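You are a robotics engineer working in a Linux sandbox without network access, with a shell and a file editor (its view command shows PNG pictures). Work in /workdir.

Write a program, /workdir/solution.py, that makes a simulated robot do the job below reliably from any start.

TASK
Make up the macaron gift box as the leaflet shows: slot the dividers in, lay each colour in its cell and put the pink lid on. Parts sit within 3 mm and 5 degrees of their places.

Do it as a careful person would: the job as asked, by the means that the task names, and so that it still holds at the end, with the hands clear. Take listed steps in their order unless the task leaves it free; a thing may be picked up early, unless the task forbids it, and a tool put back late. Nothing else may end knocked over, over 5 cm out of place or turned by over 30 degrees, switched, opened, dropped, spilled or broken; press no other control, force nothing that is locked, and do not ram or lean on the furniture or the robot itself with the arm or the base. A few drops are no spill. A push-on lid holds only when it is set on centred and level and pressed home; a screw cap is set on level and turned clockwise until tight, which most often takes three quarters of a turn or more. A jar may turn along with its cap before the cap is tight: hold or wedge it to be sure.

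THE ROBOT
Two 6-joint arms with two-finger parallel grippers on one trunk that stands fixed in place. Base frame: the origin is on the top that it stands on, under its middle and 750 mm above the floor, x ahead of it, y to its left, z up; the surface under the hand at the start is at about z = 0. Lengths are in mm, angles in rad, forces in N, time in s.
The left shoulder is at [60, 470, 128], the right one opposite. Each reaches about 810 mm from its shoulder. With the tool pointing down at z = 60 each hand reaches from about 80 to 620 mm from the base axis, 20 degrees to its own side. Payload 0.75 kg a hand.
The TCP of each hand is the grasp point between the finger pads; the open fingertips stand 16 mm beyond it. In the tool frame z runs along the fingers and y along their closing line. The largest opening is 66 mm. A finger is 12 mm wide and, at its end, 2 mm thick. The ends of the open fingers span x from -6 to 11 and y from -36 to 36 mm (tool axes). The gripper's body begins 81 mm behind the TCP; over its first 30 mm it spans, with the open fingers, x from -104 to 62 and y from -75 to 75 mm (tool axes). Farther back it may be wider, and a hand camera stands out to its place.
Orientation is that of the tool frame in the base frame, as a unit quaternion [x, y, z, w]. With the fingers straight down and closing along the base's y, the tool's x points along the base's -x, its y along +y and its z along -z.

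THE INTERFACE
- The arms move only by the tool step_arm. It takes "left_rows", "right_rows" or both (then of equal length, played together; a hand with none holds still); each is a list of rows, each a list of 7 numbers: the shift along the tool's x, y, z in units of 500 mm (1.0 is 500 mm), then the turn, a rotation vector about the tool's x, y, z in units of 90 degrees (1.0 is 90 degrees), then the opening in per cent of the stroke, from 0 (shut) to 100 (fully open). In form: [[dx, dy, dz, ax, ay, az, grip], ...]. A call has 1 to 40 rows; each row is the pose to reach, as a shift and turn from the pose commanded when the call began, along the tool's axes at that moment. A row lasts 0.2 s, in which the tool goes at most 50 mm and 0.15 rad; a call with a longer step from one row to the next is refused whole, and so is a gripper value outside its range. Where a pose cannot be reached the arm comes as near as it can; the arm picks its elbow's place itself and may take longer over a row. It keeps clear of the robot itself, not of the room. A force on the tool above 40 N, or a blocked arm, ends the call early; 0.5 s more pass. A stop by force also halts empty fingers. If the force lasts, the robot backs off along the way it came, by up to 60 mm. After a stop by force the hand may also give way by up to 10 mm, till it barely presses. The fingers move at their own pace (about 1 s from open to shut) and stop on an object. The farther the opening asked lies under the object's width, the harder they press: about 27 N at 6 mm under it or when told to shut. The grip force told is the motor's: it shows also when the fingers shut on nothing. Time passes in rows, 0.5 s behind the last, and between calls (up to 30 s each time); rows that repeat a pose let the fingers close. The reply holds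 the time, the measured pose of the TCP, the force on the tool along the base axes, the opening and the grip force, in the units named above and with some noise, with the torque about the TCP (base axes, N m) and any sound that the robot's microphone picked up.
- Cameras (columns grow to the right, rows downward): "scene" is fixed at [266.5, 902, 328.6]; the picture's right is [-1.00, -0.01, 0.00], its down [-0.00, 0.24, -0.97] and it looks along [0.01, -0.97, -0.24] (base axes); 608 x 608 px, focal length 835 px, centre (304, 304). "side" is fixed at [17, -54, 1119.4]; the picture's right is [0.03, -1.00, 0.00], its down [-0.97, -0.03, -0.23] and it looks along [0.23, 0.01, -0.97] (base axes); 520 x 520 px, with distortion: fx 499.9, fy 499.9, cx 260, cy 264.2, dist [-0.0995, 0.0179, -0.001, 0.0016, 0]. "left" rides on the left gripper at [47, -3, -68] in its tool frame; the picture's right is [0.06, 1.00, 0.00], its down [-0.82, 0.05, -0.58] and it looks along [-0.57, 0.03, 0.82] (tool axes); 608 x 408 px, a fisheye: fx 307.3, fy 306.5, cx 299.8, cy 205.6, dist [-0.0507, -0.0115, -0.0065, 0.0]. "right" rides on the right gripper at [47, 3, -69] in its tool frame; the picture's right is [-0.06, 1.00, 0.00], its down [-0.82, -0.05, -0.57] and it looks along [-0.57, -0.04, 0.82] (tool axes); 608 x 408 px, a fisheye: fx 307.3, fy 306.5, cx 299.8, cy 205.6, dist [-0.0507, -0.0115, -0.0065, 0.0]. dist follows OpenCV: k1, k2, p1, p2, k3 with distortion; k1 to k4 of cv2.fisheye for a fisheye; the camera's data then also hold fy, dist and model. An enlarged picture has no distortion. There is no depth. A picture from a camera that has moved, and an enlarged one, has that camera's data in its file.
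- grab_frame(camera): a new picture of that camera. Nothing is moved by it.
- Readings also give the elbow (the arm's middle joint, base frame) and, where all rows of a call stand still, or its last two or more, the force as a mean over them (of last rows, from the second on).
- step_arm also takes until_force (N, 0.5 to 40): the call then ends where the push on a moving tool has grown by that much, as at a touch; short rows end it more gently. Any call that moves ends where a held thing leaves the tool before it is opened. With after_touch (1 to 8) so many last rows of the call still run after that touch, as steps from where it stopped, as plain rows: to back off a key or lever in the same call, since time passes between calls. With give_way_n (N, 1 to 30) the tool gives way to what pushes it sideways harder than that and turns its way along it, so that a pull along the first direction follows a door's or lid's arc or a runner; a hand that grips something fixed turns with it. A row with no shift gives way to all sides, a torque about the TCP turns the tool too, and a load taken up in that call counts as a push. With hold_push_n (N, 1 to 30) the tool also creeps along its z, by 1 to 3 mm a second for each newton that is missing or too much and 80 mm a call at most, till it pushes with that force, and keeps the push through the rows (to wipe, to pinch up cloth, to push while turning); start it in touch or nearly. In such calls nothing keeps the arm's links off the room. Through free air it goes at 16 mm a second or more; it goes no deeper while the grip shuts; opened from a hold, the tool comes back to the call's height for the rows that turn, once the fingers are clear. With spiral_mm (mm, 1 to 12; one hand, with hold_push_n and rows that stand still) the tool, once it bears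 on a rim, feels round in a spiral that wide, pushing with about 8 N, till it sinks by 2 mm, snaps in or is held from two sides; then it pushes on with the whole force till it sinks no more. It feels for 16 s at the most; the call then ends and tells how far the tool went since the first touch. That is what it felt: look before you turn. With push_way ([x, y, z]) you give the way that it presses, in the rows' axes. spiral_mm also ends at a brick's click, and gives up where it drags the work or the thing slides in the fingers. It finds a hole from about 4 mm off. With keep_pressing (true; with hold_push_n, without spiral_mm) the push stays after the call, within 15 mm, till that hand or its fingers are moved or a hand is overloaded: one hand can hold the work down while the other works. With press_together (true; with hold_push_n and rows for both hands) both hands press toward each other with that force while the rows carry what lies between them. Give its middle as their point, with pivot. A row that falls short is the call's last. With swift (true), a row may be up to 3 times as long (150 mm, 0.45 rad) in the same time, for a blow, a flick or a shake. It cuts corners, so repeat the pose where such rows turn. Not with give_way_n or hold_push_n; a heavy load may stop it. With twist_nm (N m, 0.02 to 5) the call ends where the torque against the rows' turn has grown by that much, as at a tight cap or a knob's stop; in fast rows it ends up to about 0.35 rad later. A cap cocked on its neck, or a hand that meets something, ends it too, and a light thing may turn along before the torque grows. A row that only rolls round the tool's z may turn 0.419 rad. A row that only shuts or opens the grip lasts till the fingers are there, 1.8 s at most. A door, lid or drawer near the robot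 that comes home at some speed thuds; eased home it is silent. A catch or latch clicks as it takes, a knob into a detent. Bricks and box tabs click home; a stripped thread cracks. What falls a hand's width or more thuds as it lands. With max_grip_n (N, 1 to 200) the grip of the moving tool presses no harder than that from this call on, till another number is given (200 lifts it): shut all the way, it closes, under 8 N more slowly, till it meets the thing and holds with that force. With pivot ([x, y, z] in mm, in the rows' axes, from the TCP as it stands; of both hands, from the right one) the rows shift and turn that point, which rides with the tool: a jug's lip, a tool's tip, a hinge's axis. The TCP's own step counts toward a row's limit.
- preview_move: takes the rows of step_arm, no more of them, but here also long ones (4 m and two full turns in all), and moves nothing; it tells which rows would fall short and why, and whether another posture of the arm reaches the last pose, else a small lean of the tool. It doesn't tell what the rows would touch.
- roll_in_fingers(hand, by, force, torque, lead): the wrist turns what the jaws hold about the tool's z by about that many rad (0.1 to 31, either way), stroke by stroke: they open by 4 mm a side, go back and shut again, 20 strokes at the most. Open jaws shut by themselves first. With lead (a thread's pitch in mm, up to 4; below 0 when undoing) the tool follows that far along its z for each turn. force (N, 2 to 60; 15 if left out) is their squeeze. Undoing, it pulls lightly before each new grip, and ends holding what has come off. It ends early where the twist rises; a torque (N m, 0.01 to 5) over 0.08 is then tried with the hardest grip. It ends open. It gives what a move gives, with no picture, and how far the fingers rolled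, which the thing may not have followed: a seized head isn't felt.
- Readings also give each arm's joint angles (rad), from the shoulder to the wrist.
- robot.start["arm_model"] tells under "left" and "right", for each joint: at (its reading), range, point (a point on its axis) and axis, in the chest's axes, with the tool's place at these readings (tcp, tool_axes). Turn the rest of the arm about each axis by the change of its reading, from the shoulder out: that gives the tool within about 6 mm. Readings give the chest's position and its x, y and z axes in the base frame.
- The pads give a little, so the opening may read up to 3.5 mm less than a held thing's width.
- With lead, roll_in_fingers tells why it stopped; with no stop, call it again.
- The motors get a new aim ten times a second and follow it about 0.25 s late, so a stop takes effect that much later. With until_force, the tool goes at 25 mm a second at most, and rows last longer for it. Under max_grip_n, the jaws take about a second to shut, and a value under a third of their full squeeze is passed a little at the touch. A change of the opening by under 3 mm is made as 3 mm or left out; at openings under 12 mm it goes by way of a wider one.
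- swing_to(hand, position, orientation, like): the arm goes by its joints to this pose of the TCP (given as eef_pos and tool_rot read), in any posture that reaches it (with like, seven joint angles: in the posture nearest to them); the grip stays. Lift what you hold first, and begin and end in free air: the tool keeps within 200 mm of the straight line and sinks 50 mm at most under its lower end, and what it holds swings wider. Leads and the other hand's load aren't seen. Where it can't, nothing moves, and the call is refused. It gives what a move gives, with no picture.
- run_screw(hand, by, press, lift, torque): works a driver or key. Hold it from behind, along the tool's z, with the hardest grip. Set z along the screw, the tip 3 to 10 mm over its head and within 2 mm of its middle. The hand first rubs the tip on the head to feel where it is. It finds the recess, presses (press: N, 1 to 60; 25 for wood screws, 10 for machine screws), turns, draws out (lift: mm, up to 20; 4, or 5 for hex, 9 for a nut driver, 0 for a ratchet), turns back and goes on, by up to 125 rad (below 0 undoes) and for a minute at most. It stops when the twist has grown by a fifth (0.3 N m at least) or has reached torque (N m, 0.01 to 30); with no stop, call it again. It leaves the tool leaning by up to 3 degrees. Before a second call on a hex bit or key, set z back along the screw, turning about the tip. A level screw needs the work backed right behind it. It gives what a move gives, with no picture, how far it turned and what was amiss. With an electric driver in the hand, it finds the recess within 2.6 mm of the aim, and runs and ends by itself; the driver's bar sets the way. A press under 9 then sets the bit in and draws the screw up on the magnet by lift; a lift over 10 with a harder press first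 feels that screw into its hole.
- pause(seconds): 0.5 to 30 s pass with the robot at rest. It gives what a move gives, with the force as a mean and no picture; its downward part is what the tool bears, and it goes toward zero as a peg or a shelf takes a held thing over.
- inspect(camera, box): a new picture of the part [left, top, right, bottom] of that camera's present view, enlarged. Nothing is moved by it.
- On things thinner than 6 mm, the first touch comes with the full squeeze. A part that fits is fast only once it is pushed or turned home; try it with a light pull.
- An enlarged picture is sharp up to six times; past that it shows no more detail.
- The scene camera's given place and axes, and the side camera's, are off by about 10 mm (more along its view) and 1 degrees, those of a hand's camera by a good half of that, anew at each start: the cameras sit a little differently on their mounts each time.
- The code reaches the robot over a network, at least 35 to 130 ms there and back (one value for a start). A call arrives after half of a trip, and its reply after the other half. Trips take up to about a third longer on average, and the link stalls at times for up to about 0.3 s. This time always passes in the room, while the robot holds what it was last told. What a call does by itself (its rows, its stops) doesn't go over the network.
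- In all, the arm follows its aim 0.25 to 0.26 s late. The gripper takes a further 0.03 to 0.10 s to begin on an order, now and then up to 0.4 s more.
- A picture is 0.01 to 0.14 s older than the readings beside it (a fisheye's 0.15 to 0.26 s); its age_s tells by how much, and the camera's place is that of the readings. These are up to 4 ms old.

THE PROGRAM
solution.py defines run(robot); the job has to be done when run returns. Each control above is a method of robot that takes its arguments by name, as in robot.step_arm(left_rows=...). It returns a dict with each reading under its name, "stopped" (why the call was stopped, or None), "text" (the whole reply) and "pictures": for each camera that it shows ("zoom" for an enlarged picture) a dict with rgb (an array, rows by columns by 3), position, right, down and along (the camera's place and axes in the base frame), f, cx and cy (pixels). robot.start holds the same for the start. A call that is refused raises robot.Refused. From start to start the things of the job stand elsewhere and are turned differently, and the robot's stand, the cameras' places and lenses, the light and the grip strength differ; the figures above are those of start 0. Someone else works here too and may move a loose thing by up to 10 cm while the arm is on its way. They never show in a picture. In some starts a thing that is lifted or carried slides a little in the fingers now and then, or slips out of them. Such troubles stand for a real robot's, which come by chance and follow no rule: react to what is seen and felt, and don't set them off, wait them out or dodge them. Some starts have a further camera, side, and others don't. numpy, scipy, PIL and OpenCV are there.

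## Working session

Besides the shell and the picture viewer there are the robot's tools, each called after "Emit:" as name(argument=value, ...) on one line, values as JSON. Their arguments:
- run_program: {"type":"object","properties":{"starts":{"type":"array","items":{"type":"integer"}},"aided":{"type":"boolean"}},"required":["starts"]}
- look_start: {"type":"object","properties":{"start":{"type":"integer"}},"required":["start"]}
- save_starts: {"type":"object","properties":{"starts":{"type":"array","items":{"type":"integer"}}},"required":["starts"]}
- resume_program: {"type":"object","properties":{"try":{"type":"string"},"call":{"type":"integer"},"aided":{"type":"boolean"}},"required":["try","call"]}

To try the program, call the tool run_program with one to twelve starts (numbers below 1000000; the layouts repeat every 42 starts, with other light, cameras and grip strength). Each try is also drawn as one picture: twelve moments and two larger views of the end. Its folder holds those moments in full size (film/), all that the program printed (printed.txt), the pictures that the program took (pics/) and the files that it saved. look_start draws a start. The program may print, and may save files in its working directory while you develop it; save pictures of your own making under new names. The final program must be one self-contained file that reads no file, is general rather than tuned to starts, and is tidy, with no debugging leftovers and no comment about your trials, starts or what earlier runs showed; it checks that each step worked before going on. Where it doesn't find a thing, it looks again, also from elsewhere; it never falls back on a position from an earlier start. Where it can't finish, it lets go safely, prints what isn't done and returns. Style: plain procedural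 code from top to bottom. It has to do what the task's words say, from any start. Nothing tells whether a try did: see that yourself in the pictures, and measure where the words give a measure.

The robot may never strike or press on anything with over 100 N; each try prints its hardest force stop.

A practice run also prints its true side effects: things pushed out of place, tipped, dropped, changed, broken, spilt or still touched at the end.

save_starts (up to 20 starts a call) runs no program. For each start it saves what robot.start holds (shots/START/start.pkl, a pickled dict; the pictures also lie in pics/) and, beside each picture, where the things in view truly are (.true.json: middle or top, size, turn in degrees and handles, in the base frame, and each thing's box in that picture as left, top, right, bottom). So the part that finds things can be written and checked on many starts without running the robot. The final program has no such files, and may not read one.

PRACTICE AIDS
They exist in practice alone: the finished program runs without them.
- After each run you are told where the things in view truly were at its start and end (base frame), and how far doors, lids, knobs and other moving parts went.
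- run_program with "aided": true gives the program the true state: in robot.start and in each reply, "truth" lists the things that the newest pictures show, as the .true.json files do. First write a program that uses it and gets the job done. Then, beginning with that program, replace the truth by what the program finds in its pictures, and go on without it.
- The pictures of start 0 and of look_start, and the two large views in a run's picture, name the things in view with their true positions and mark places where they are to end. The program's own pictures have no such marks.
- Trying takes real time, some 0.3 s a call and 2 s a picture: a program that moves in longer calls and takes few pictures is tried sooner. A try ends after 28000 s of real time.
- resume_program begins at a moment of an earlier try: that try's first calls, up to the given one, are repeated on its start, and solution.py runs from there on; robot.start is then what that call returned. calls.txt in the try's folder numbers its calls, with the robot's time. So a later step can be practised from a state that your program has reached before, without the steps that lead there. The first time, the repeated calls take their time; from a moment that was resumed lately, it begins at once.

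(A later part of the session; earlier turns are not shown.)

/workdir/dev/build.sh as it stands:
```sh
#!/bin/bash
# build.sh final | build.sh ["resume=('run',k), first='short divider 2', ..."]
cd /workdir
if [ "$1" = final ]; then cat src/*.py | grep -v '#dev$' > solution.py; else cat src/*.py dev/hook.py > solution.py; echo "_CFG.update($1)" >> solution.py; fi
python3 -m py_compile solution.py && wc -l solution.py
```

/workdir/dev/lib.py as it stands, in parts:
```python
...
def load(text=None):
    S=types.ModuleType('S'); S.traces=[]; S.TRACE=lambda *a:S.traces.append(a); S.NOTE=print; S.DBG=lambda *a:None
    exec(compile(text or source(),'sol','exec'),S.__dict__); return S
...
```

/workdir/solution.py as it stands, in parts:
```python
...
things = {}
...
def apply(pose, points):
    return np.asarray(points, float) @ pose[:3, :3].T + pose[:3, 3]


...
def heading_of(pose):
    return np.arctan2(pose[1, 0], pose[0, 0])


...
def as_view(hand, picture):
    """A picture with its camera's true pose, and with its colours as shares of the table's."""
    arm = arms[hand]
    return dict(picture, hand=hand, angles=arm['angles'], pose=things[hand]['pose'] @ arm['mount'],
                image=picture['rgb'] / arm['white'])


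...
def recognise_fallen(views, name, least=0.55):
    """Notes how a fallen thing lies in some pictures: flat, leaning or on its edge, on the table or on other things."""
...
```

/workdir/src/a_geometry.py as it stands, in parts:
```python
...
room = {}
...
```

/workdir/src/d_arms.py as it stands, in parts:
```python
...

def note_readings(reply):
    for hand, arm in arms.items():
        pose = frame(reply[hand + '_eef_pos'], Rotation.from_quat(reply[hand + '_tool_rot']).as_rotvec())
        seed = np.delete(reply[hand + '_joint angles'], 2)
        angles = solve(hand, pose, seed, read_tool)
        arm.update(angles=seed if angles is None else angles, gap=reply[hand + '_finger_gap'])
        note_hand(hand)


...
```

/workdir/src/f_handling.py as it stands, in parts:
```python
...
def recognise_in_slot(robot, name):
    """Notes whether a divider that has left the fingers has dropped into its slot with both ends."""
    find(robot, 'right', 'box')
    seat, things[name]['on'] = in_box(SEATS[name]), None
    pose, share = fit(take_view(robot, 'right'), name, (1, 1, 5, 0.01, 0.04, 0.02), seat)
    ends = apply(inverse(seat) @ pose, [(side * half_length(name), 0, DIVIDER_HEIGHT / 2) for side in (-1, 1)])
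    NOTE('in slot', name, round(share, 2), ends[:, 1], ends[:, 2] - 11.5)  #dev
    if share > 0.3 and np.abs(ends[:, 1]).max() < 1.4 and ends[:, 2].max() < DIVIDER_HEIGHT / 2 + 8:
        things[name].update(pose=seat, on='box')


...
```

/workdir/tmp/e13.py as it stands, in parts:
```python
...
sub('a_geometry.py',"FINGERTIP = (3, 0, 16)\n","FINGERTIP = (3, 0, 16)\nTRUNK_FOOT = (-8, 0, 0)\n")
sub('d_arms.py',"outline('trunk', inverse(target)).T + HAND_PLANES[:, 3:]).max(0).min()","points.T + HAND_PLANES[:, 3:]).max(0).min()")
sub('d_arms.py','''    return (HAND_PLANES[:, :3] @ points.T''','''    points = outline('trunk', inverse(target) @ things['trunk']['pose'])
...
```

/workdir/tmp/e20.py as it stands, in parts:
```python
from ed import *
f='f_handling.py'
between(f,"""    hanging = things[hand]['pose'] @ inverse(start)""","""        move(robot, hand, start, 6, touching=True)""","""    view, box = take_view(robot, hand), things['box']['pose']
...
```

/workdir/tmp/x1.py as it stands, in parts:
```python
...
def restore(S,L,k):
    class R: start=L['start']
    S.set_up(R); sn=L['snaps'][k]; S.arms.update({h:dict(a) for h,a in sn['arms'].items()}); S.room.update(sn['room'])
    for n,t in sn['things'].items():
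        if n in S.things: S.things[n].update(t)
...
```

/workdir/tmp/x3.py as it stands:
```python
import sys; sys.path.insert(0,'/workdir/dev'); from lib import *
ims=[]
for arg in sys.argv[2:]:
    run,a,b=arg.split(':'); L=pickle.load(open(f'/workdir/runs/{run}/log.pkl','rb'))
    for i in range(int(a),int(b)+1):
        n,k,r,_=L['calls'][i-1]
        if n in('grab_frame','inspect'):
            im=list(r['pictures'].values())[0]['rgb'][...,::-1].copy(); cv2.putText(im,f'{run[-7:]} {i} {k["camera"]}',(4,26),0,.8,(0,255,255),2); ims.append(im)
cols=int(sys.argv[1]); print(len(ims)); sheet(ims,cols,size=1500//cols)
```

```bash
cd /workdir; python3 - <<'E'
import sys; sys.path.insert(0,'tmp'); from ed import *
sub('d_arms.py','''        note_readings(reply)
        arm['command'] = commands''','''        note_readings(reply)
        if 'right upper arm leant' in reply['text']:
            room['wall'] += 5
        arm['command'] = commands''')
sub('f_handling.py',"if share > 0.3 and np.abs(ends","if share > 0.25 and np.abs(ends")
E
sed -n 44,135p runs/054_start40/notes.txt | grep -v -E "watch box|hanging" | cut -c1-110
```

```text
[139] refine right long divider 0.87 [-2.09  0.01  0.07  0.04  0.44 -0.01]
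[140] carry [ 2.56 -0.25 -0.78  0.21  0.33 -0.25] 0.8
[141] carry [ 5.26  0.8  -0.14 -0.03  0.26 -0.49] 0.8
[142] carry [ 6.24  2.34  1.8   0.2  -0.14 -0.36] 0.8
[143] refine left box 1.0 [ 1.95 -0.79  0.19  0.   -0.03  0.04]
[144] refine right long divider 0.66 [ 0.96 -0.24  1.   -0.21 -1.47  0.21]
[144] fed [15.83 22.47]
[145] carry [ 5.03  0.7  -0.47  0.06  0.16 -0.62] 0.8
[146] carry [ 6.72  2.28  2.14  0.4  -0.24 -0.48] 0.8
[147] refine left box 0.99 [ 2.41 -0.49 -0.17  0.01  0.    0.07]
[148] refine right long divider 0.65 [ 0.05 -0.1   0.39 -0.2  -1.19 -0.05]
[148] fed [16.28 22.19]
[148] again [16.28 22.19]
[153] refine left box 1.0 [ 0.04 -0.25  0.1   0.02  0.08  0.08]
[154] refine right long divider 0.84 [-0.16  0.    0.    0.03  0.08  0.  ]
[155] carry [ 4.42  0.41  0.31  0.12  0.1  -0.25] 0.8
[156] carry [ 4.21  1.37 -0.11  0.14 -0.08 -0.37] 0.8
[157] carry [ 6.11  2.23  2.31  0.47 -0.35 -0.23] 0.8
[158] refine left box 1.0 [ 2.27 -0.28 -0.13  0.    0.01 -0.12]
[159] refine right long divider 0.69 [ 0.8  -0.18  0.46 -0.16 -0.95 -0.05]
[159] fed [16.72 22.16]
[160] carry [ 4.2   1.04  0.37 -0.06  0.14 -0.5 ] 0.8
[161] carry [ 6.2   1.81  3.1   0.28 -0.36 -0.14] 0.8
[162] refine left box 1.0 [ 2.55 -0.58  0.18  0.    0.01  0.08]
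[163] refine right long divider 0.63 [ 0.59  0.01  0.29 -0.16 -0.72 -0.1 ]
[163] fed [17.41 22.09]
[163] again [17.41 22.09]
[168] refine left box 1.0 [ 0.44 -0.2   0.15  0.02  0.04 -0.04]
[169] refine right long divider 0.91 [-1.24 -0.01  0.03 -0.03  0.   -0.  ]
[170] carry [ 1.37  0.09  0.04  0.16  0.35 -0.13] 0.8
[171] carry [ 4.35  0.21 -0.3   0.16  0.17 -0.36] 0.8
[172] carry [ 6.36  1.27  0.39 -0.08 -0.45 -0.11] 0.8
[173] refine left box 1.0 [ 1.69  0.08 -0.34 -0.01 -0.08 -0.06]
[174] refine right long divider 0.65 [ 0.05 -0.16  0.53 -0.17 -1.66  0.  ]
[174] fed [13.52 22.06]
[175] carry [ 3.49  0.07 -1.65 -0.08  0.07 -0.21] 0.8
[176] carry [ 5.82  1.46  2.9   0.37 -0.54 -0.22] 0.8
[177] refine left box 1.0 [ 1.06 -1.27  0.2   0.02  0.07 -0.33]
[178] refine right long divider 0.64 [ 0.35 -0.1   0.16 -0.13 -0.81  0.02]
[178] fed [16.71 22.09]
[178] again [16.71 22.09]
[183] refine left box 1.0 [-0.1  -0.19  0.03  0.01  0.06  0.03]
[184] refine right long divider 0.93 [-0.24 -0.   -0.14 -0.01  0.16 -0.01]
[185] carry [ 2.    1.32 -0.31  0.1   0.18 -0.17] 0.8
[186] carry [ 3.24  0.76 -0.34  0.11  0.01 -0.28] 0.8
[187] carry [ 5.51  1.41  1.67  0.31 -0.14 -0.13] 0.8
[188] refine left box 1.0 [ 1.61  0.14 -0.36  0.01 -0.12  0.02]
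[189] refine right long divider 0.64 [ 0.51 -0.15  0.51 -0.24 -1.24 -0.01]
[189] fed [16.01 22.14]
[190] carry [ 3.4   0.06 -0.13  0.16  0.3  -0.15] 0.8
[191] carry [ 6.06  1.17  0.72  0.02 -0.43 -0.23] 0.8
[192] refine left box 0.99 [ 1.93 -0.42  0.12  0.   -0.01  0.09]
[193] refine right long divider 0.61 [ 0.64 -0.2   0.5  -0.25 -1.94  0.07]
[193] fed [13.03 22.24]
[193] again [13.03 22.24]
[196] TROUBLE the long divider did not go in 
[208] refine left box 1.0 [ 0.29  1.27 -0.    0.01  0.04  0.01]
[209] refine right long divider 0.99 [-0.3   0.1  -1.56 -0.17  2.22  0.28]
[211] refine left box 0.99 [ 0.74 -0.15  0.15 -0.   -0.13  0.06]
[212] refine right long divider 0.98 [-0.08  0.14  0.23 -0.18 -0.06  0.27]
[214] refine left box 0.99 [ 0.17 -0.   -0.29  0.    0.02 -0.09]
[215] refine right long divider 0.98 [-0.49  0.09 -0.14 -0.19 -0.    0.26]
[216] carry [ 2.15  0.24  0.27  0.25  0.18 -0.08] 0.8
[217] carry [ 3.34  1.23  0.25  0.37 -0.   -0.2 ] 0.8
[218] carry [ 1.99  1.41 -0.52  0.23  0.1  -0.13] 0.8
[219] refine left box 0.98 [ 2.14 -0.47 -0.13  0.01 -0.06 -0.11]
[220] refine right long divider 0.69 [ 0.91  0.19  0.76 -0.13 -1.86  0.03]
[220] fed [13.27 20.51]
[221] carry [ 1.93  0.68 -0.62 -0.06  0.19 -0.2 ] 0.8
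[222] carry [ 2.34  0.33 -0.88  0.05 -0.29  0.07] 0.8
[223] refine left box 1.0 [ 2.31  0.01  0.07 -0.03  0.04  0.14]
```

```bash
cd /workdir; python3 tmp/x3.py 3 054_start40:138:150
```

```text
6
```

View /workdir/tmp/a.png

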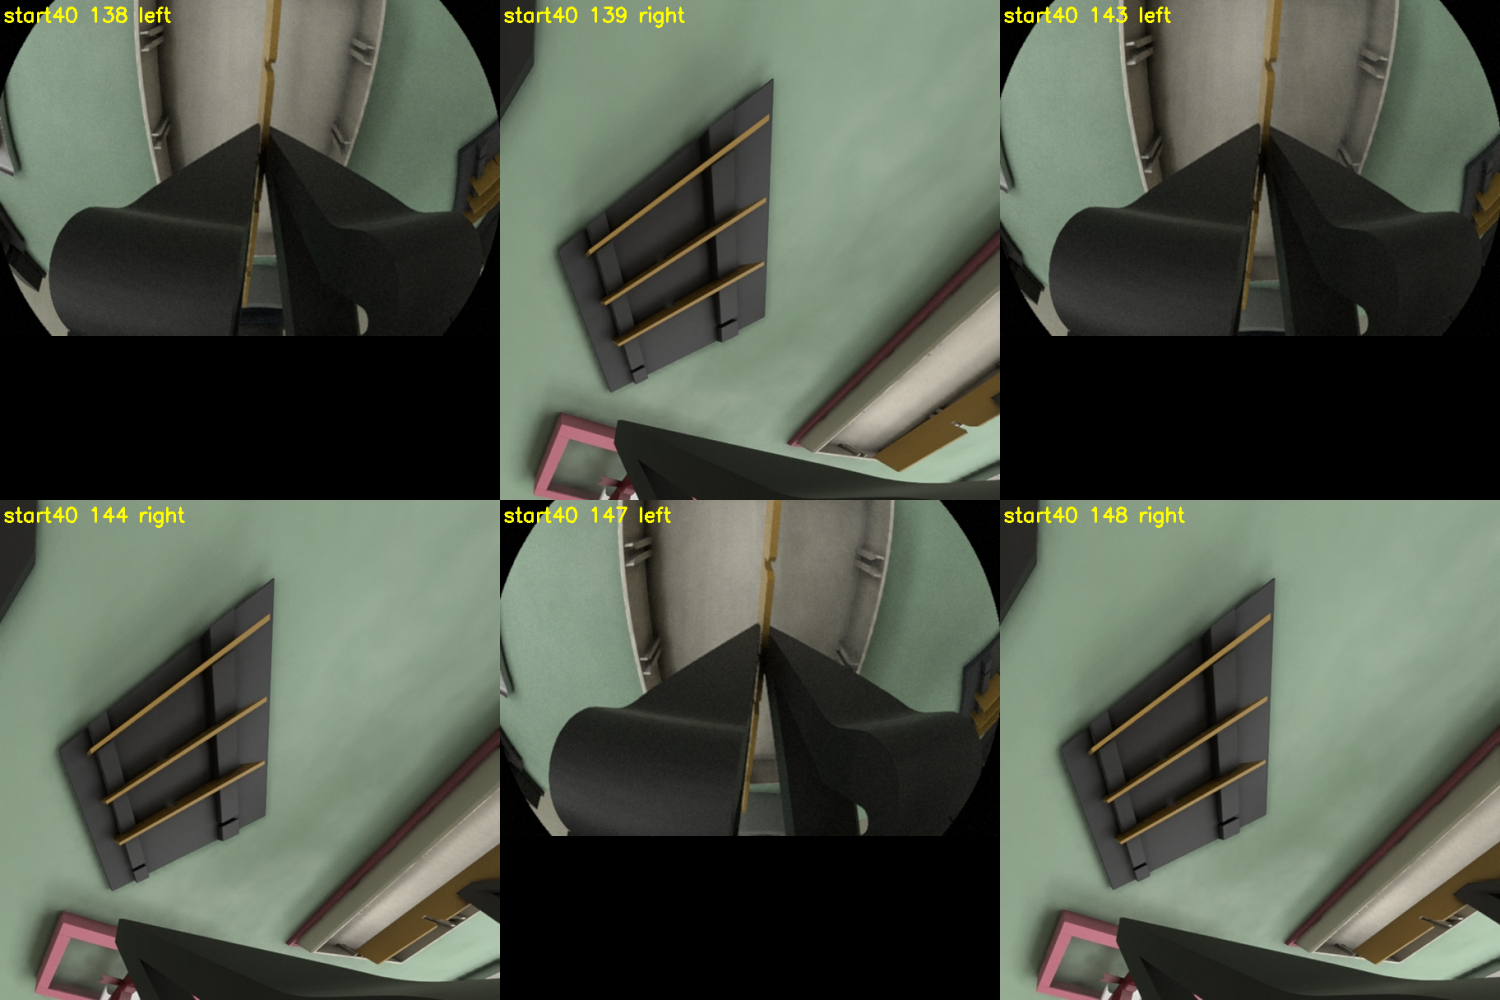

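```bash
cd /workdir; echo "left at: $(cat runs/0[3-5]*/notes.txt | grep -c 'left at')  fed: $(cat runs/0[3-5]*/notes.txt | grep -c '] fed')"; grep -c "] again" runs/0[3-5]*/notes.txt | grep -v ":0"; echo; grep -h "did not go in" runs/0[3-5]*/notes.txt | wc -l; grep -H "cut short" runs/0[3-5]*/notes.txt | cut -c1-170 | grep -v "left the tool" | head -30
```

```text
left at: 329  fed: 348
runs/030_start51/notes.txt:1
runs/036_start88/notes.txt:1
runs/048_start133/notes.txt:1
runs/054_start40/notes.txt:4

6
runs/036_start72/notes.txt:[251] cut short left None ool_rot: [-0.703, 0.71, 0.042, 0.014]
runs/036_start72/notes.txt:[252] cut short left None ol_rot: [-0.703, 0.71, 0.042, 0.014]
runs/043_start133/notes.txt:[118] cut short left None 
runs/043_start133/notes.txt:[119] cut short left None 
runs/043_start133/notes.txt:[143] cut short left None _tool_rot: [0.004, 0.999, -0.036, -0.018]
runs/043_start133/notes.txt:[185] cut short left None ght_tool_rot: [0.004, 0.999, -0.036, -0.018]
runs/043_start75/notes.txt:[123] cut short left None ht_tool_rot: [-0.026, 0.999, -0.007, 0.019]
runs/043_start75/notes.txt:[148] cut short left None l_rot: [-0.026, 0.999, -0.007, 0.019]
runs/043_start75/notes.txt:[174] cut short left None tool_rot: [-0.026, 0.999, -0.007, 0.019]
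runs/043_start75/notes.txt:[175] cut short left None t_tool_rot: [-0.026, 0.999, -0.007, 0.019]
runs/043_start75/notes.txt:[264] cut short left None _tool_rot: [-0.026, 0.999, -0.007, 0.019]
runs/043_start75/notes.txt:[290] cut short left None ht_tool_rot: [-0.026, 0.999, -0.007, 0.019]
runs/043_start75/notes.txt:[291] cut short left None ht_tool_rot: [-0.026, 0.999, -0.007, 0.019]
runs/043_start75/notes.txt:[294] cut short left None ight_tool_rot: [-0.026, 0.999, -0.007, 0.019]
runs/043_start75/notes.txt:[295] cut short left None ht_tool_rot: [-0.026, 0.999, -0.007, 0.019]
runs/043_start75/notes.txt:[378] cut short left None t_tool_rot: [-0.026, 0.999, -0.007, 0.019]
runs/043_start75/notes.txt:[403] cut short left None t_tool_rot: [-0.026, 0.999, -0.007, 0.019]
runs/043_start80/notes.txt:[118] cut short left None t_tool_rot: [0.021, 0.999, 0.041, -0.011]
runs/043_start80/notes.txt:[142] cut short left None ght_tool_rot: [0.021, 0.999, 0.041, -0.011]
runs/043_start80/notes.txt:[168] cut short left None t_tool_rot: [0.021, 0.999, 0.041, -0.011]
runs/047_start79/notes.txt:[299] cut short left None t_tool_rot: [-0.009, 1.0, 0.001, -0.001]
runs/051_start12/notes.txt:[186] cut short left None ht_tool_rot: [0.035, 0.999, 0.002, -0.018]
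runs/051_start30/notes.txt:[129] cut short left None ght_tool_rot: [0.005, 0.999, 0.036, 0.022]
runs/052_start5/notes.txt:[395] cut short right stopped in row 14 (right hand): the force on the tool passed its limit at 43 N (the readings are from after the stop); the
runs/054_start40/notes.txt:[44] cut short right stopped in row 8 (right hand): the arm was blocked; the commanded pose is now the measured one 
runs/054_start40/notes.txt:[132] cut short right stopped in row 10 (right hand): the arm was blocked; the commanded pose is now the measured one 
runs/054_start40/notes.txt:[133] cut short right stopped in row 6 (right hand): the arm was blocked (upper arm on something outside); the commanded pose is now the measur
runs/054_start40/notes.txt:[357] cut short right stopped in row 13 (right hand): the arm was blocked (upper arm on something outside); the commanded pose is now the measu
```

```bash
cd /workdir; grep -n -B8 -A3 "passed its limit" runs/052_start5/notes.txt | cut -c1-150; tail -1 runs/052_start5/solution.py; tail -1 runs/053_start5/solution.py; grep -l "flip=True" runs/*/solution.py | xargs -I{} sh -c 'echo {}; tail -1 {}'
```

```text
132-[344] plan 2 0.95
133-[347] refine right short divider 3 0.69 [ 0.21 -1.27  0.11 -1.93 -0.04  0.15]
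134-[349] refine right short divider 3 0.54 [ 0.05 -0.87  0.1  -2.18 -0.05 -0.04]
135-[353] take short divider 3 1.4 [-0.24 -0.21 -0.22]
136-[376] MOVED box [ -5.51 -22.52  -0.  ] 0.57
137-[383] TROUBLE the box cannot be brought within reach 
138-[386] MOVED box [ 82.5  -61.6   -0.25] 0.56
139-[393] TROUBLE the box cannot be brought within reach 
140:[395] cut short right stopped in row 14 (right hand): the force on the tool passed its limit at 43 N (the readings are from after the stop); the c
141-[414] MOVED box [  0.05 -61.87   0.81] 0.52
142-[421] TROUBLE the box cannot be brought within reach 
143-[424] MOVED box [ 23.53 -43.58   0.87] 0.97
_CFG.update(drop=dict(names=['divider'], range=[(20,120),(150,380)]), last='short divider 3', seed=3)
_CFG.update(slotdrop=['ready','dip','level','fed'], last='short divider 3')
runs/030_start51/solution.py
_CFG.update(last='short divider 2', tries=5, flip=True, drop=dict(names=['divider'], range=[(15,70),(70,300)], p=1), seed=6)
runs/030_start52/solution.py
_CFG.update(last='short divider 2', tries=5, flip=True, drop=dict(names=['divider'], range=[(15,70),(70,300)], p=1), seed=6)
runs/030_start53/solution.py
_CFG.update(last='short divider 2', tries=5, flip=True, drop=dict(names=['divider'], range=[(15,70),(70,300)], p=1), seed=6)
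```

```bash
cd /workdir; dev/build.sh "last='short divider 3', flip=True, drop=dict(names=['divider'], range=[(15,70),(70,300)], p=0.5), seed=6"
```

```text
2142 solution.py
```

Emit:
run_program(starts=[40,17,30])

```text
start 40: the program ran to its end; ended at 640 s after 318 calls; force stops 0; side effects: none; picture: runs/055_start40/film.png
truly, at the start (base frame, mm): gift box middle [268.0, -11.0, 13.0], turned 13.0 degrees; long divider middle [227.0, -227.0, 20.0], turned -55.0 degrees; short divider middle [148.0, -283.0, 20.0], turned -55.0 degrees; short divider middle [175.0, -264.0, 20.0], turned -55.0 degrees; short divider middle [201.0, -246.0, 20.0], turned -55.0 degrees; red macaron middle [304.0, 325.0, 17.0], turned -102.0 degrees; orange macaron middle [360.0, 239.0, 17.0], turned -65.0 degrees; blue macaron middle [248.0, 412.0, 17.0], turned -28.0 degrees; beige macaron middle [217.0, 269.0, 17.0], turned 9.0 degrees; blue macaron middle [289.0, 254.0, 17.0], turned -91.0 degrees; beige macaron middle [319.0, 397.0, 17.0], turned -54.0 degrees; red macaron middle [375.0, 310.0, 17.0], turned -17.0 degrees; orange macaron middle [233.0, 340.0, 17.0], turned 20.0 degrees; gift box lid middle [380.0, -225.0, 26.0], turned -100.0 degrees; square tray middle [304.0, 325.0, 6.0], turned -102.0 degrees; black macaron middle [391.0, 381.0, 17.0], turned -102.0 degrees
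truly, at the end (base frame, mm): gift box middle [220.0, -7.0, 13.0], turned -1.0 degrees; long divider middle [220.0, -7.0, 16.0], turned 179.0 degrees; short divider middle [170.0, -6.0, 16.0], turned 89.0 degrees; short divider middle [270.0, -8.0, 16.0], turned -91.0 degrees; short divider middle [220.0, -7.0, 16.0], turned -91.0 degrees; red macaron middle [304.0, 325.0, 17.0], turned -102.0 degrees; orange macaron middle [360.0, 239.0, 17.0], turned -65.0 degrees; blue macaron middle [248.0, 412.0, 17.0], turned -28.0 degrees; beige macaron middle [217.0, 269.0, 17.0], turned 9.0 degrees; blue macaron middle [289.0, 254.0, 17.0], turned -91.0 degrees; beige macaron middle [319.0, 397.0, 17.0], turned -54.0 degrees; red macaron middle [375.0, 310.0, 17.0], turned -17.0 degrees; orange macaron middle [233.0, 340.0, 17.0], turned 20.0 degrees; gift box lid middle [380.0, -225.0, 26.0], turned -100.0 degrees; black macaron middle [391.0, 381.0, 17.0], turned -102.0 degrees; square tray middle [304.0, 325.0, 6.0], turned -102.0 degrees
Trouble: the long divider slipped out of the fingers.
The gift box is made up.

start 17: the program ran to its end; ended at 611 s after 252 calls; force stops 0; side effects: none; picture: runs/055_start17/film.png
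truly, at the start (base frame, mm): gift box middle [201.0, 6.0, 13.0], turned -34.0 degrees; long divider middle [225.0, -282.0, 20.0], turned -95.0 degrees; short divider middle [130.0, -273.0, 20.0], turned -95.0 degrees; short divider middle [161.0, -276.0, 20.0], turned -95.0 degrees; short divider middle [193.0, -279.0, 20.0], turned -95.0 degrees; red macaron middle [317.0, 314.0, 17.0], turned -107.0 degrees; orange macaron middle [365.0, 223.0, 17.0], turned -70.0 degrees; blue macaron middle [268.0, 405.0, 17.0], turned -33.0 degrees; beige macaron middle [225.0, 266.0, 17.0], turned 4.0 degrees; blue macaron middle [295.0, 244.0, 17.0], turned -96.0 degrees; beige macaron middle [338.0, 384.0, 17.0], turned -59.0 degrees; red macaron middle [386.0, 293.0, 17.0], turned -22.0 degrees; orange macaron middle [247.0, 336.0, 17.0], turned 15.0 degrees; gift box lid middle [365.0, -290.0, 26.0], turned 104.0 degrees; black macaron middle [408.0, 363.0, 17.0], turned -107.0 degrees; square tray middle [317.0, 314.0, 6.0], turned -107.0 degrees
truly, at the end (base frame, mm): gift box middle [211.0, 5.0, 13.0], turned 0.0 degrees; long divider middle [211.0, 5.0, 16.0], turned 0.0 degrees; short divider middle [130.0, -273.0, 20.0], turned -95.0 degrees; short divider middle [162.0, -276.0, 20.0], turned -95.0 degrees; short divider middle [184.0, -269.0, 17.0], turned -96.0 degrees; red macaron middle [317.0, 314.0, 17.0], turned -107.0 degrees; orange macaron middle [365.0, 223.0, 17.0], turned -70.0 degrees; blue macaron middle [268.0, 405.0, 17.0], turned -33.0 degrees; beige macaron middle [225.0, 266.0, 17.0], turned 4.0 degrees; blue macaron middle [295.0, 244.0, 17.0], turned -96.0 degrees; beige macaron middle [338.0, 384.0, 17.0], turned -59.0 degrees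; red macaron middle [386.0, 293.0, 17.0], turned -22.0 degrees; orange macaron middle [247.0, 336.0, 17.0], turned 15.0 degrees; gift box lid middle [365.0, -290.0, 26.0], turned 104.0 degrees; black macaron middle [408.0, 363.0, 17.0], turned -107.0 degrees; square tray middle [317.0, 314.0, 6.0], turned -107.0 degrees
Trouble: the short divider 1 slipped out of the fingers.
Trouble: the fingers missed the short divider 1.
Trouble: the short divider 1 is no longer where it was.
Trouble: the short divider 1 is no longer where it was.
Trouble: the fingers missed the short divider 1.
Trouble: the short divider 1 is no longer where it was.
Trouble: the short divider 1 is not to be seen.
Not done: the short divider 1.

start 30: the program ran to its end; ended at 977 s after 471 calls; force stops 0; side effects: none; picture: runs/055_start30/film.png
truly, at the start (base frame, mm): gift box middle [252.0, -70.0, 13.0], turned -179.0 degrees; long divider middle [178.0, -258.0, 20.0], turned -111.0 degrees; short divider middle [88.0, -224.0, 20.0], turned -111.0 degrees; short divider middle [118.0, -235.0, 20.0], turned -111.0 degrees; short divider middle [148.0, -247.0, 20.0], turned -111.0 degrees; red macaron middle [300.0, 215.0, 17.0], turned -101.0 degrees; orange macaron middle [358.0, 130.0, 17.0], turned -64.0 degrees; blue macaron middle [242.0, 301.0, 17.0], turned -27.0 degrees; beige macaron middle [215.0, 157.0, 17.0], turned 10.0 degrees; blue macaron middle [287.0, 144.0, 17.0], turned -90.0 degrees; beige macaron middle [314.0, 287.0, 17.0], turned -53.0 degrees; red macaron middle [372.0, 202.0, 17.0], turned -16.0 degrees; orange macaron middle [228.0, 229.0, 17.0], turned 21.0 degrees; gift box lid middle [332.0, -263.0, 26.0], turned -110.0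 degrees; black macaron middle [385.0, 274.0, 17.0], turned -101.0 degrees; square tray middle [300.0, 215.0, 6.0], turned -101.0 degrees
truly, at the end (base frame, mm): gift box middle [220.0, 1.0, 13.0], turned -179.0 degrees; long divider middle [220.0, 1.0, 16.0], turned 1.0 degrees; short divider middle [170.0, 0.0, 16.0], turned -90.0 degrees; short divider middle [270.0, 1.0, 16.0], turned -89.0 degrees; short divider middle [220.0, 0.0, 16.0], turned -89.0 degrees; red macaron middle [300.0, 215.0, 17.0], turned -101.0 degrees; orange macaron middle [358.0, 130.0, 17.0], turned -64.0 degrees; blue macaron middle [242.0, 301.0, 17.0], turned -27.0 degrees; beige macaron middle [215.0, 157.0, 17.0], turned 10.0 degrees; blue macaron middle [287.0, 144.0, 17.0], turned -90.0 degrees; beige macaron middle [314.0, 287.0, 17.0], turned -53.0 degrees; red macaron middle [372.0, 202.0, 17.0], turned -16.0 degrees; orange macaron middle [228.0, 229.0, 17.0], turned 21.0 degrees; gift box lid middle [332.0, -263.0, 26.0], turned -110.0 degrees; black macaron middle [385.0, 274.0, 17.0], turned -101.0 degrees; square tray middle [300.0, 215.0, 6.0], turned -101.0 degrees
Trouble: the long divider slipped out of the fingers.
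Trouble: the short divider 2 slipped out of the fingers.
Trouble: the short divider 2 slipped out of the fingers.
Trouble: the short divider 3 slipped out of the fingers.
The gift box is made up.
```

```bash
cd /workdir; grep -n -A70 "PRACTICE DROP" runs/055_start17/notes.txt | cut -c1-170; grep -H -E "wall|leant|cut short|FLIP|DROP" runs/055_*/notes.txt | cut -c1-150
```

```text
45:[116] PRACTICE DROP short divider 1
46-[117] cut short right the held thing left the tool 
47-[117] TROUBLE the short divider 1 slipped out of the fingers 
48-[125] in slot short divider 1 0 [-0. -0.] [0. 0.]
49-[127] fallen 1 short divider 1 0.99 [164.62  -4.53  29.36] [-0.02  0.07  1.  ] 2.0
50-[133] fallen 3 short divider 1 0.99 [213.05   5.68  25.2 ] [0.01 0.01 1.  ] 0.0
51-[133] PRACTICE FLIP short divider 1
52-[133] plan 2 0.95
53-[141] refine right short divider 1 0.98 [-1.09 -3.47  0.19  0.56 -0.01 -0.28]
54-[143] refine right short divider 1 1.0 [-2.08 -0.29  0.11  1.05 -0.01 -0.04]
55-[147] take short divider 1 0.0 [ 0.5  -1.01  0.59]
56-[149] TROUBLE the fingers missed the short divider 1 
57-[156] in slot short divider 1 0 [-0.  0.] [0. 0.]
58-[159] fallen 1 short divider 1 0.94 [158.38   7.64  27.33] [ 0.03 -0.03  1.  ] 1.0
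59-[165] fallen 3 short divider 1 0.84 [ 173.27 -258.23   27.01] [ 0.04 -1.    0.03] 86.0
60-[165] plan 12 1.15
61-[168] refine right short divider 1 0 [-0.  0.  0.  0.  0.  0.]
62-[168] TROUBLE the short divider 1 is no longer where it was 
63-[174] in slot short divider 1 0 [-0. -0.] [-0.  0.]
64-[176] fallen 1 short divider 1 0.91 [ 181.85 -269.27   19.31] [ 0.02 -1.   -0.01] 85.0
65-[182] fallen 3 short divider 1 0.91 [ 178.46 -267.16   12.09] [ 0.08 -0.76  0.64] 83.0
66-[182] plan 14 34.083197411266056
67-[185] refine right short divider 1 0 [-0. -0.  0. -0. -0. -0.]
68-[185] TROUBLE the short divider 1 is no longer where it was 
69-[192] in slot short divider 1 0 [-0. -0.] [0. 0.]
70-[194] fallen 1 short divider 1 0.97 [179.14 -11.85  30.64] [0.   0.08 1.  ] 1.0
71-[200] fallen 3 short divider 1 0.6 [177.35  -3.89  33.98] [ 0.01 -0.07 -1.  ] 1.0
72-[200] plan 2 0.95
73-[208] refine right short divider 1 0.68 [ 3.39 -5.52 -0.19 -0.    0.02 -0.39]
74-[210] refine right short divider 1 0.98 [-2.15 -1.03  0.09  0.47 -0.    0.61]
75-[215] take short divider 1 0.0 [-0.21 -0.77  0.15]
76-[217] TROUBLE the fingers missed the short divider 1 
77-[224] in slot short divider 1 0 [-0. -0.] [0. 0.]
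78-[227] fallen 1 short divider 1 1.01 [178.71   9.86  30.99] [ 0.1  -0.06  0.99] 2.0
79-[233] fallen 3 short divider 1 0.78 [ 173.36 -257.16   28.05] [ 0.05 -1.    0.01] 85.0
80-[233] plan 12 1.15
81-[236] refine right short divider 1 0 [-0. -0.  0. -0.  0. -0.]
82-[236] TROUBLE the short divider 1 is no longer where it was 
83-[242] in slot short divider 1 0 [-0.  0.] [0. 0.]
84-[244] fallen 1 short divider 1 0.95 [163.71 -11.58  30.53] [-0.    0.08  1.  ] 1.0
85-[250] fallen 3 short divider 1 0.14 [223.55 262.48  25.86] [-0.11 -0.9   0.43] 74.0
86-[250] TROUBLE the short divider 1 is not to be seen 
87-[251] cpu 143
runs/055_start17/notes.txt:[25] wall -603.552265750064
runs/055_start17/notes.txt:[116] PRACTICE DROP short divider 1
runs/055_start17/notes.txt:[117] cut short right the held thing left the tool 
runs/055_start17/notes.txt:[133] PRACTICE FLIP short divider 1
runs/055_start30/notes.txt:[26] wall -602.603440580233
runs/055_start30/notes.txt:[82] PRACTICE DROP long divider
runs/055_start30/notes.txt:[83] cut short right the held thing left the tool 
runs/055_start30/notes.txt:[208] PRACTICE DROP short divider 2
runs/055_start30/notes.txt:[209] cut short right the held thing left the tool 
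runs/055_start30/notes.txt:[225] PRACTICE FLIP short divider 2
runs/055_start30/notes.txt:[268] cut short right stopped in row 7 (right hand): the held thing left the tool; the commanded pose is now the measured o
runs/055_start30/notes.txt:[359] PRACTICE DROP short divider 3
runs/055_start30/notes.txt:[360] cut short right the held thing left the tool 
runs/055_start30/notes.txt:[377] PRACTICE FLIP short divider 3
runs/055_start40/notes.txt:[25] wall -597.0178070191853
runs/055_start40/notes.txt:[84] PRACTICE DROP long divider
runs/055_start40/notes.txt:[85] cut short right the held thing left the tool 
runs/055_start40/notes.txt:[100] PRACTICE FLIP long divider
```

```bash
cd /workdir; python3 tmp/x3.py 3 055_start17:126:133 055_start17:158:168 055_start17:175:185
```

```text
14
```

View /workdir/tmp/a.png

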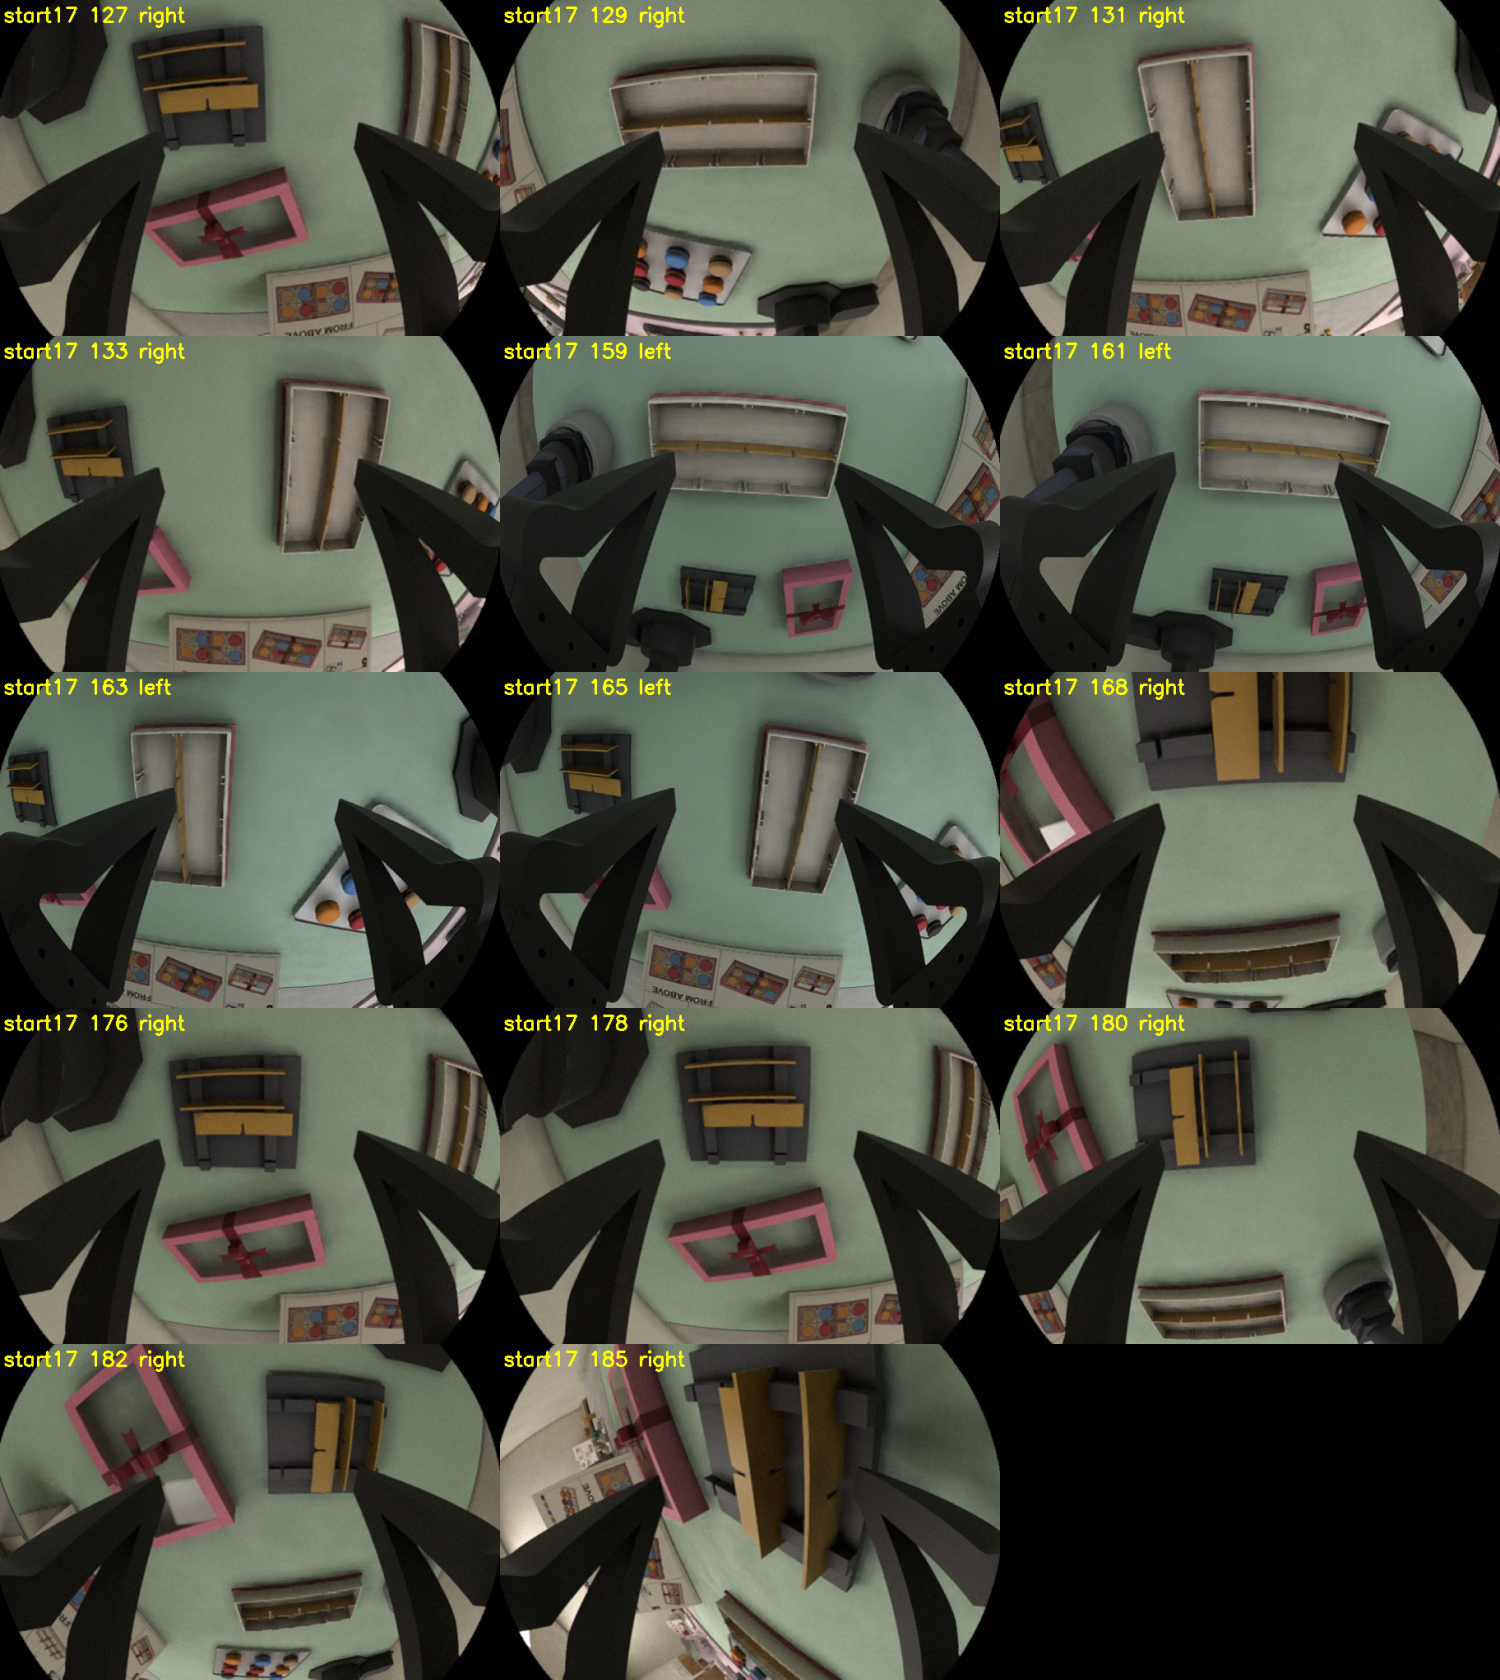

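```bash
cd /workdir; for d in runs/*; do if ! grep -q "drop=dict\|wrong=\|slotdrop=" <(tail -1 $d/solution.py); then s=$(grep -h "slipped" $d/printed.txt 2>/dev/null | tr '\n' ' '); [ -n "$s" ] && echo "$(basename $d) $s"; fi; done | cut -c1-200
cat > tmp/z1.py <<'E'
import sys; sys.path.insert(0,'/workdir/dev'); from lib import *
sys.path.insert(0,'/workdir/tmp'); from x1 import restore
def views_at(S,L,k,n):
    views=[]
    for j in [j for j in range(k,k-14,-1) if L['calls'][j-1][0]=='grab_frame'][:n][::-1]:
        restore(S,L,j-1); h=L['calls'][j-1][1]['camera']; views.append(S.as_view(h,L['calls'][j-1][2]['pictures'][h]))
    restore(S,L,k-1); return views
if __name__=='__main__':
    L=pickle.load(open('/workdir/runs/055_start17/log.pkl','rb')); S=load(); name='short divider 1'
    for k,n in((127,1),(176,1),(182,3)):
        V=views_at(S,L,k,n); R=[]
        S.DBG=lambda p,s:R.append((round(np.mean(s),2),np.round(s,2),S.apply(p,(0,0,11.5)),p[2,:3],np.degrees(S.heading_of(p)).round()))
        S.recognise_fallen(V,name); print(k,S.things['rack']['pose'][:3,3],S.things['box']['pose'][:3,3],[v['pose'][:3,3] for v in V])
        for r in sorted(R,key=lambda r:-r[0])[:10]: print('  ',*r)
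E
python3 tmp/z1.py
```

```text
018_start27 Trouble: the red macaron 1 slipped out of the fingers. Trouble: the orange macaron 2 slipped out of the fingers. Trouble: the blue macaron 2 slipped out of the fingers. 
018_start5 Trouble: the red macaron 1 slipped out of the fingers. 
020_start27 Trouble: the lid slipped out of the fingers. 
021_start20 Trouble: the box slipped out of the fingers. 
021_start21 Trouble: the short divider 2 slipped out of the fingers. 
025_start22 Trouble: the short divider 3 slipped out of the fingers. 
025_start24 Trouble: the short divider 2 slipped out of the fingers. 
031_start55 Trouble: the orange macaron 2 slipped out of the fingers. 
031_start56 Trouble: the red macaron 2 slipped out of the fingers. 
031_start58 Trouble: the red macaron 1 slipped out of the fingers. 
036_start88 Trouble: the blue macaron 2 slipped out of the fingers. 
036_start89 Trouble: the blue macaron 1 slipped out of the fingers. 
039_start79 Trouble: the orange macaron 1 slipped out of the fingers. 
040_start77 Trouble: the box slipped out of the fingers. 
042_start133 Trouble: the red macaron 2 slipped out of the fingers. 
042_start81 Trouble: the orange macaron 2 slipped out of the fingers. 
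042_start95 Trouble: the beige macaron 2 slipped out of the fingers. 
051_start12 Trouble: the blue macaron 1 slipped out of the fingers. 
051_start133 Trouble: the beige macaron 1 slipped out of the fingers. 
fallen 1 short divider 1 0.99 [164.62  -4.53  29.36] [-0.02  0.07  1.  ] 2.0
127 [ 176.05 -277.13    0.77] [209.12   9.36   0.27] [array([ 108.87, -217.24,  245.39])]
   0.98 [0.98] [164.62  -4.53  29.36] [-0.02  0.07  1.  ] 2.0
   0.97 [0.97] [163.76  -4.43  29.82] [-0.03  0.99  0.1 ] 2.0
   0.96 [0.96] [ 180.34 -268.94    7.33] [ 0.01 -0.74  0.67] 85.0
   0.96 [0.96] [165.48  -3.28  28.76] [ 0.01 -1.   -0.09] -0.0
   0.94 [0.94] [ 190.2  -270.23    9.56] [-0.01  0.13  0.99] 84.0
   0.93 [0.93] [ 181.95 -269.33   17.69] [-0.01 -1.   -0.04] 84.0
   0.93 [0.93] [ 181.76 -269.28   18.35] [ 0.   -1.   -0.01] 84.0
   0.93 [0.93] [163.51   3.13  21.51] [-0.03 -0.02 -1.  ] 2.0
   0.93 [0.93] [164.6   -4.55  29.34] [-0.02 -0.07 -1.  ] 2.0
   0.92 [0.92] [ 181.81 -269.29   18.09] [ 0.   -1.   -0.03] 84.0
fallen 1 short divider 1 0.91 [ 181.85 -269.27   19.31] [ 0.02 -1.   -0.01] 85.0
176 [ 176.05 -277.13    0.77] [208.67   3.9    0.09] [array([  96.14, -230.62,  248.11])]
   0.93 [0.93] [ 180.78 -268.4     7.59] [ 0.06 -0.74  0.67] 85.0
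   0.91 [0.91] [ 181.85 -269.27   19.31] [ 0.02 -1.   -0.01] 85.0
   0.91 [0.91] [ 182.08 -269.23   18.69] [ 0.   -1.   -0.02] 84.0
   0.91 [0.91] [ 181.94 -269.25   19.09] [ 0.01 -1.   -0.02] 85.0
   0.88 [0.88] [ 185.91 -268.9     9.71] [0.09 0.72 0.69] 86.0
   0.88 [0.88] [ 183.09 -269.15   15.63] [ 0.04 -0.77 -0.64] 85.0
   0.88 [0.88] [ 181.7  -269.29   19.74] [ 0.03 -1.    0.  ] 85.0
   0.88 [0.88] [159.79 -11.77  29.76] [ 0.01 -0.03  1.  ] 0.0
   0.86 [0.86] [ 181.88 -269.31   19.28] [0.02 1.   0.01] 85.0
   0.85 [0.85] [ 182.08 -269.26   18.74] [0.01 1.   0.02] 85.0
fallen 3 short divider 1 0.91 [ 178.46 -267.16   12.09] [ 0.08 -0.76  0.64] 83.0
182 [ 176.05 -277.13    0.77] [208.67   3.9    0.09] [array([ 106.05, -240.94,  248.02]), array([ 124.11, -276.09,  257.6 ]), array([ 244.5 , -363.67,  246.91])]
   0.93 [1.   0.97 0.81] [ 178.46 -267.16    8.22] [ 0.08 -0.76  0.64] 83.0
   0.9 [0.88 0.93 0.9 ] [ 182.67 -269.64   19.98] [-0.   -1.   -0.02] 84.0
   0.9 [0.87 0.93 0.9 ] [ 182.66 -269.64   19.95] [-0.   -1.   -0.02] 84.0
   0.9 [0.88 0.93 0.9 ] [ 182.66 -269.63   19.97] [-0.   -1.   -0.02] 84.0
   0.89 [0.88 0.88 0.91] [ 182.61 -269.52   19.71] [ 0.01 -1.   -0.01] 84.0
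   0.87 [0.87 0.87 0.88] [ 182.46 -269.52   19.29] [-0.01  1.    0.02] 84.0
   0.85 [0.88 0.84 0.84] [ 182.44 -269.43   19.13] [0.   1.   0.02] 84.0
   0.85 [0.88 0.82 0.84] [ 182.46 -269.38   19.16] [0.01 1.   0.02] 84.0
   0.84 [0.88 0.83 0.82] [ 182.47 -269.36   19.14] [0.01 1.   0.02] 84.0
   0.78 [0.9  0.79 0.65] [ 178.19 -268.      8.33] [ 0.07  0.7  -0.71] 83.0
```

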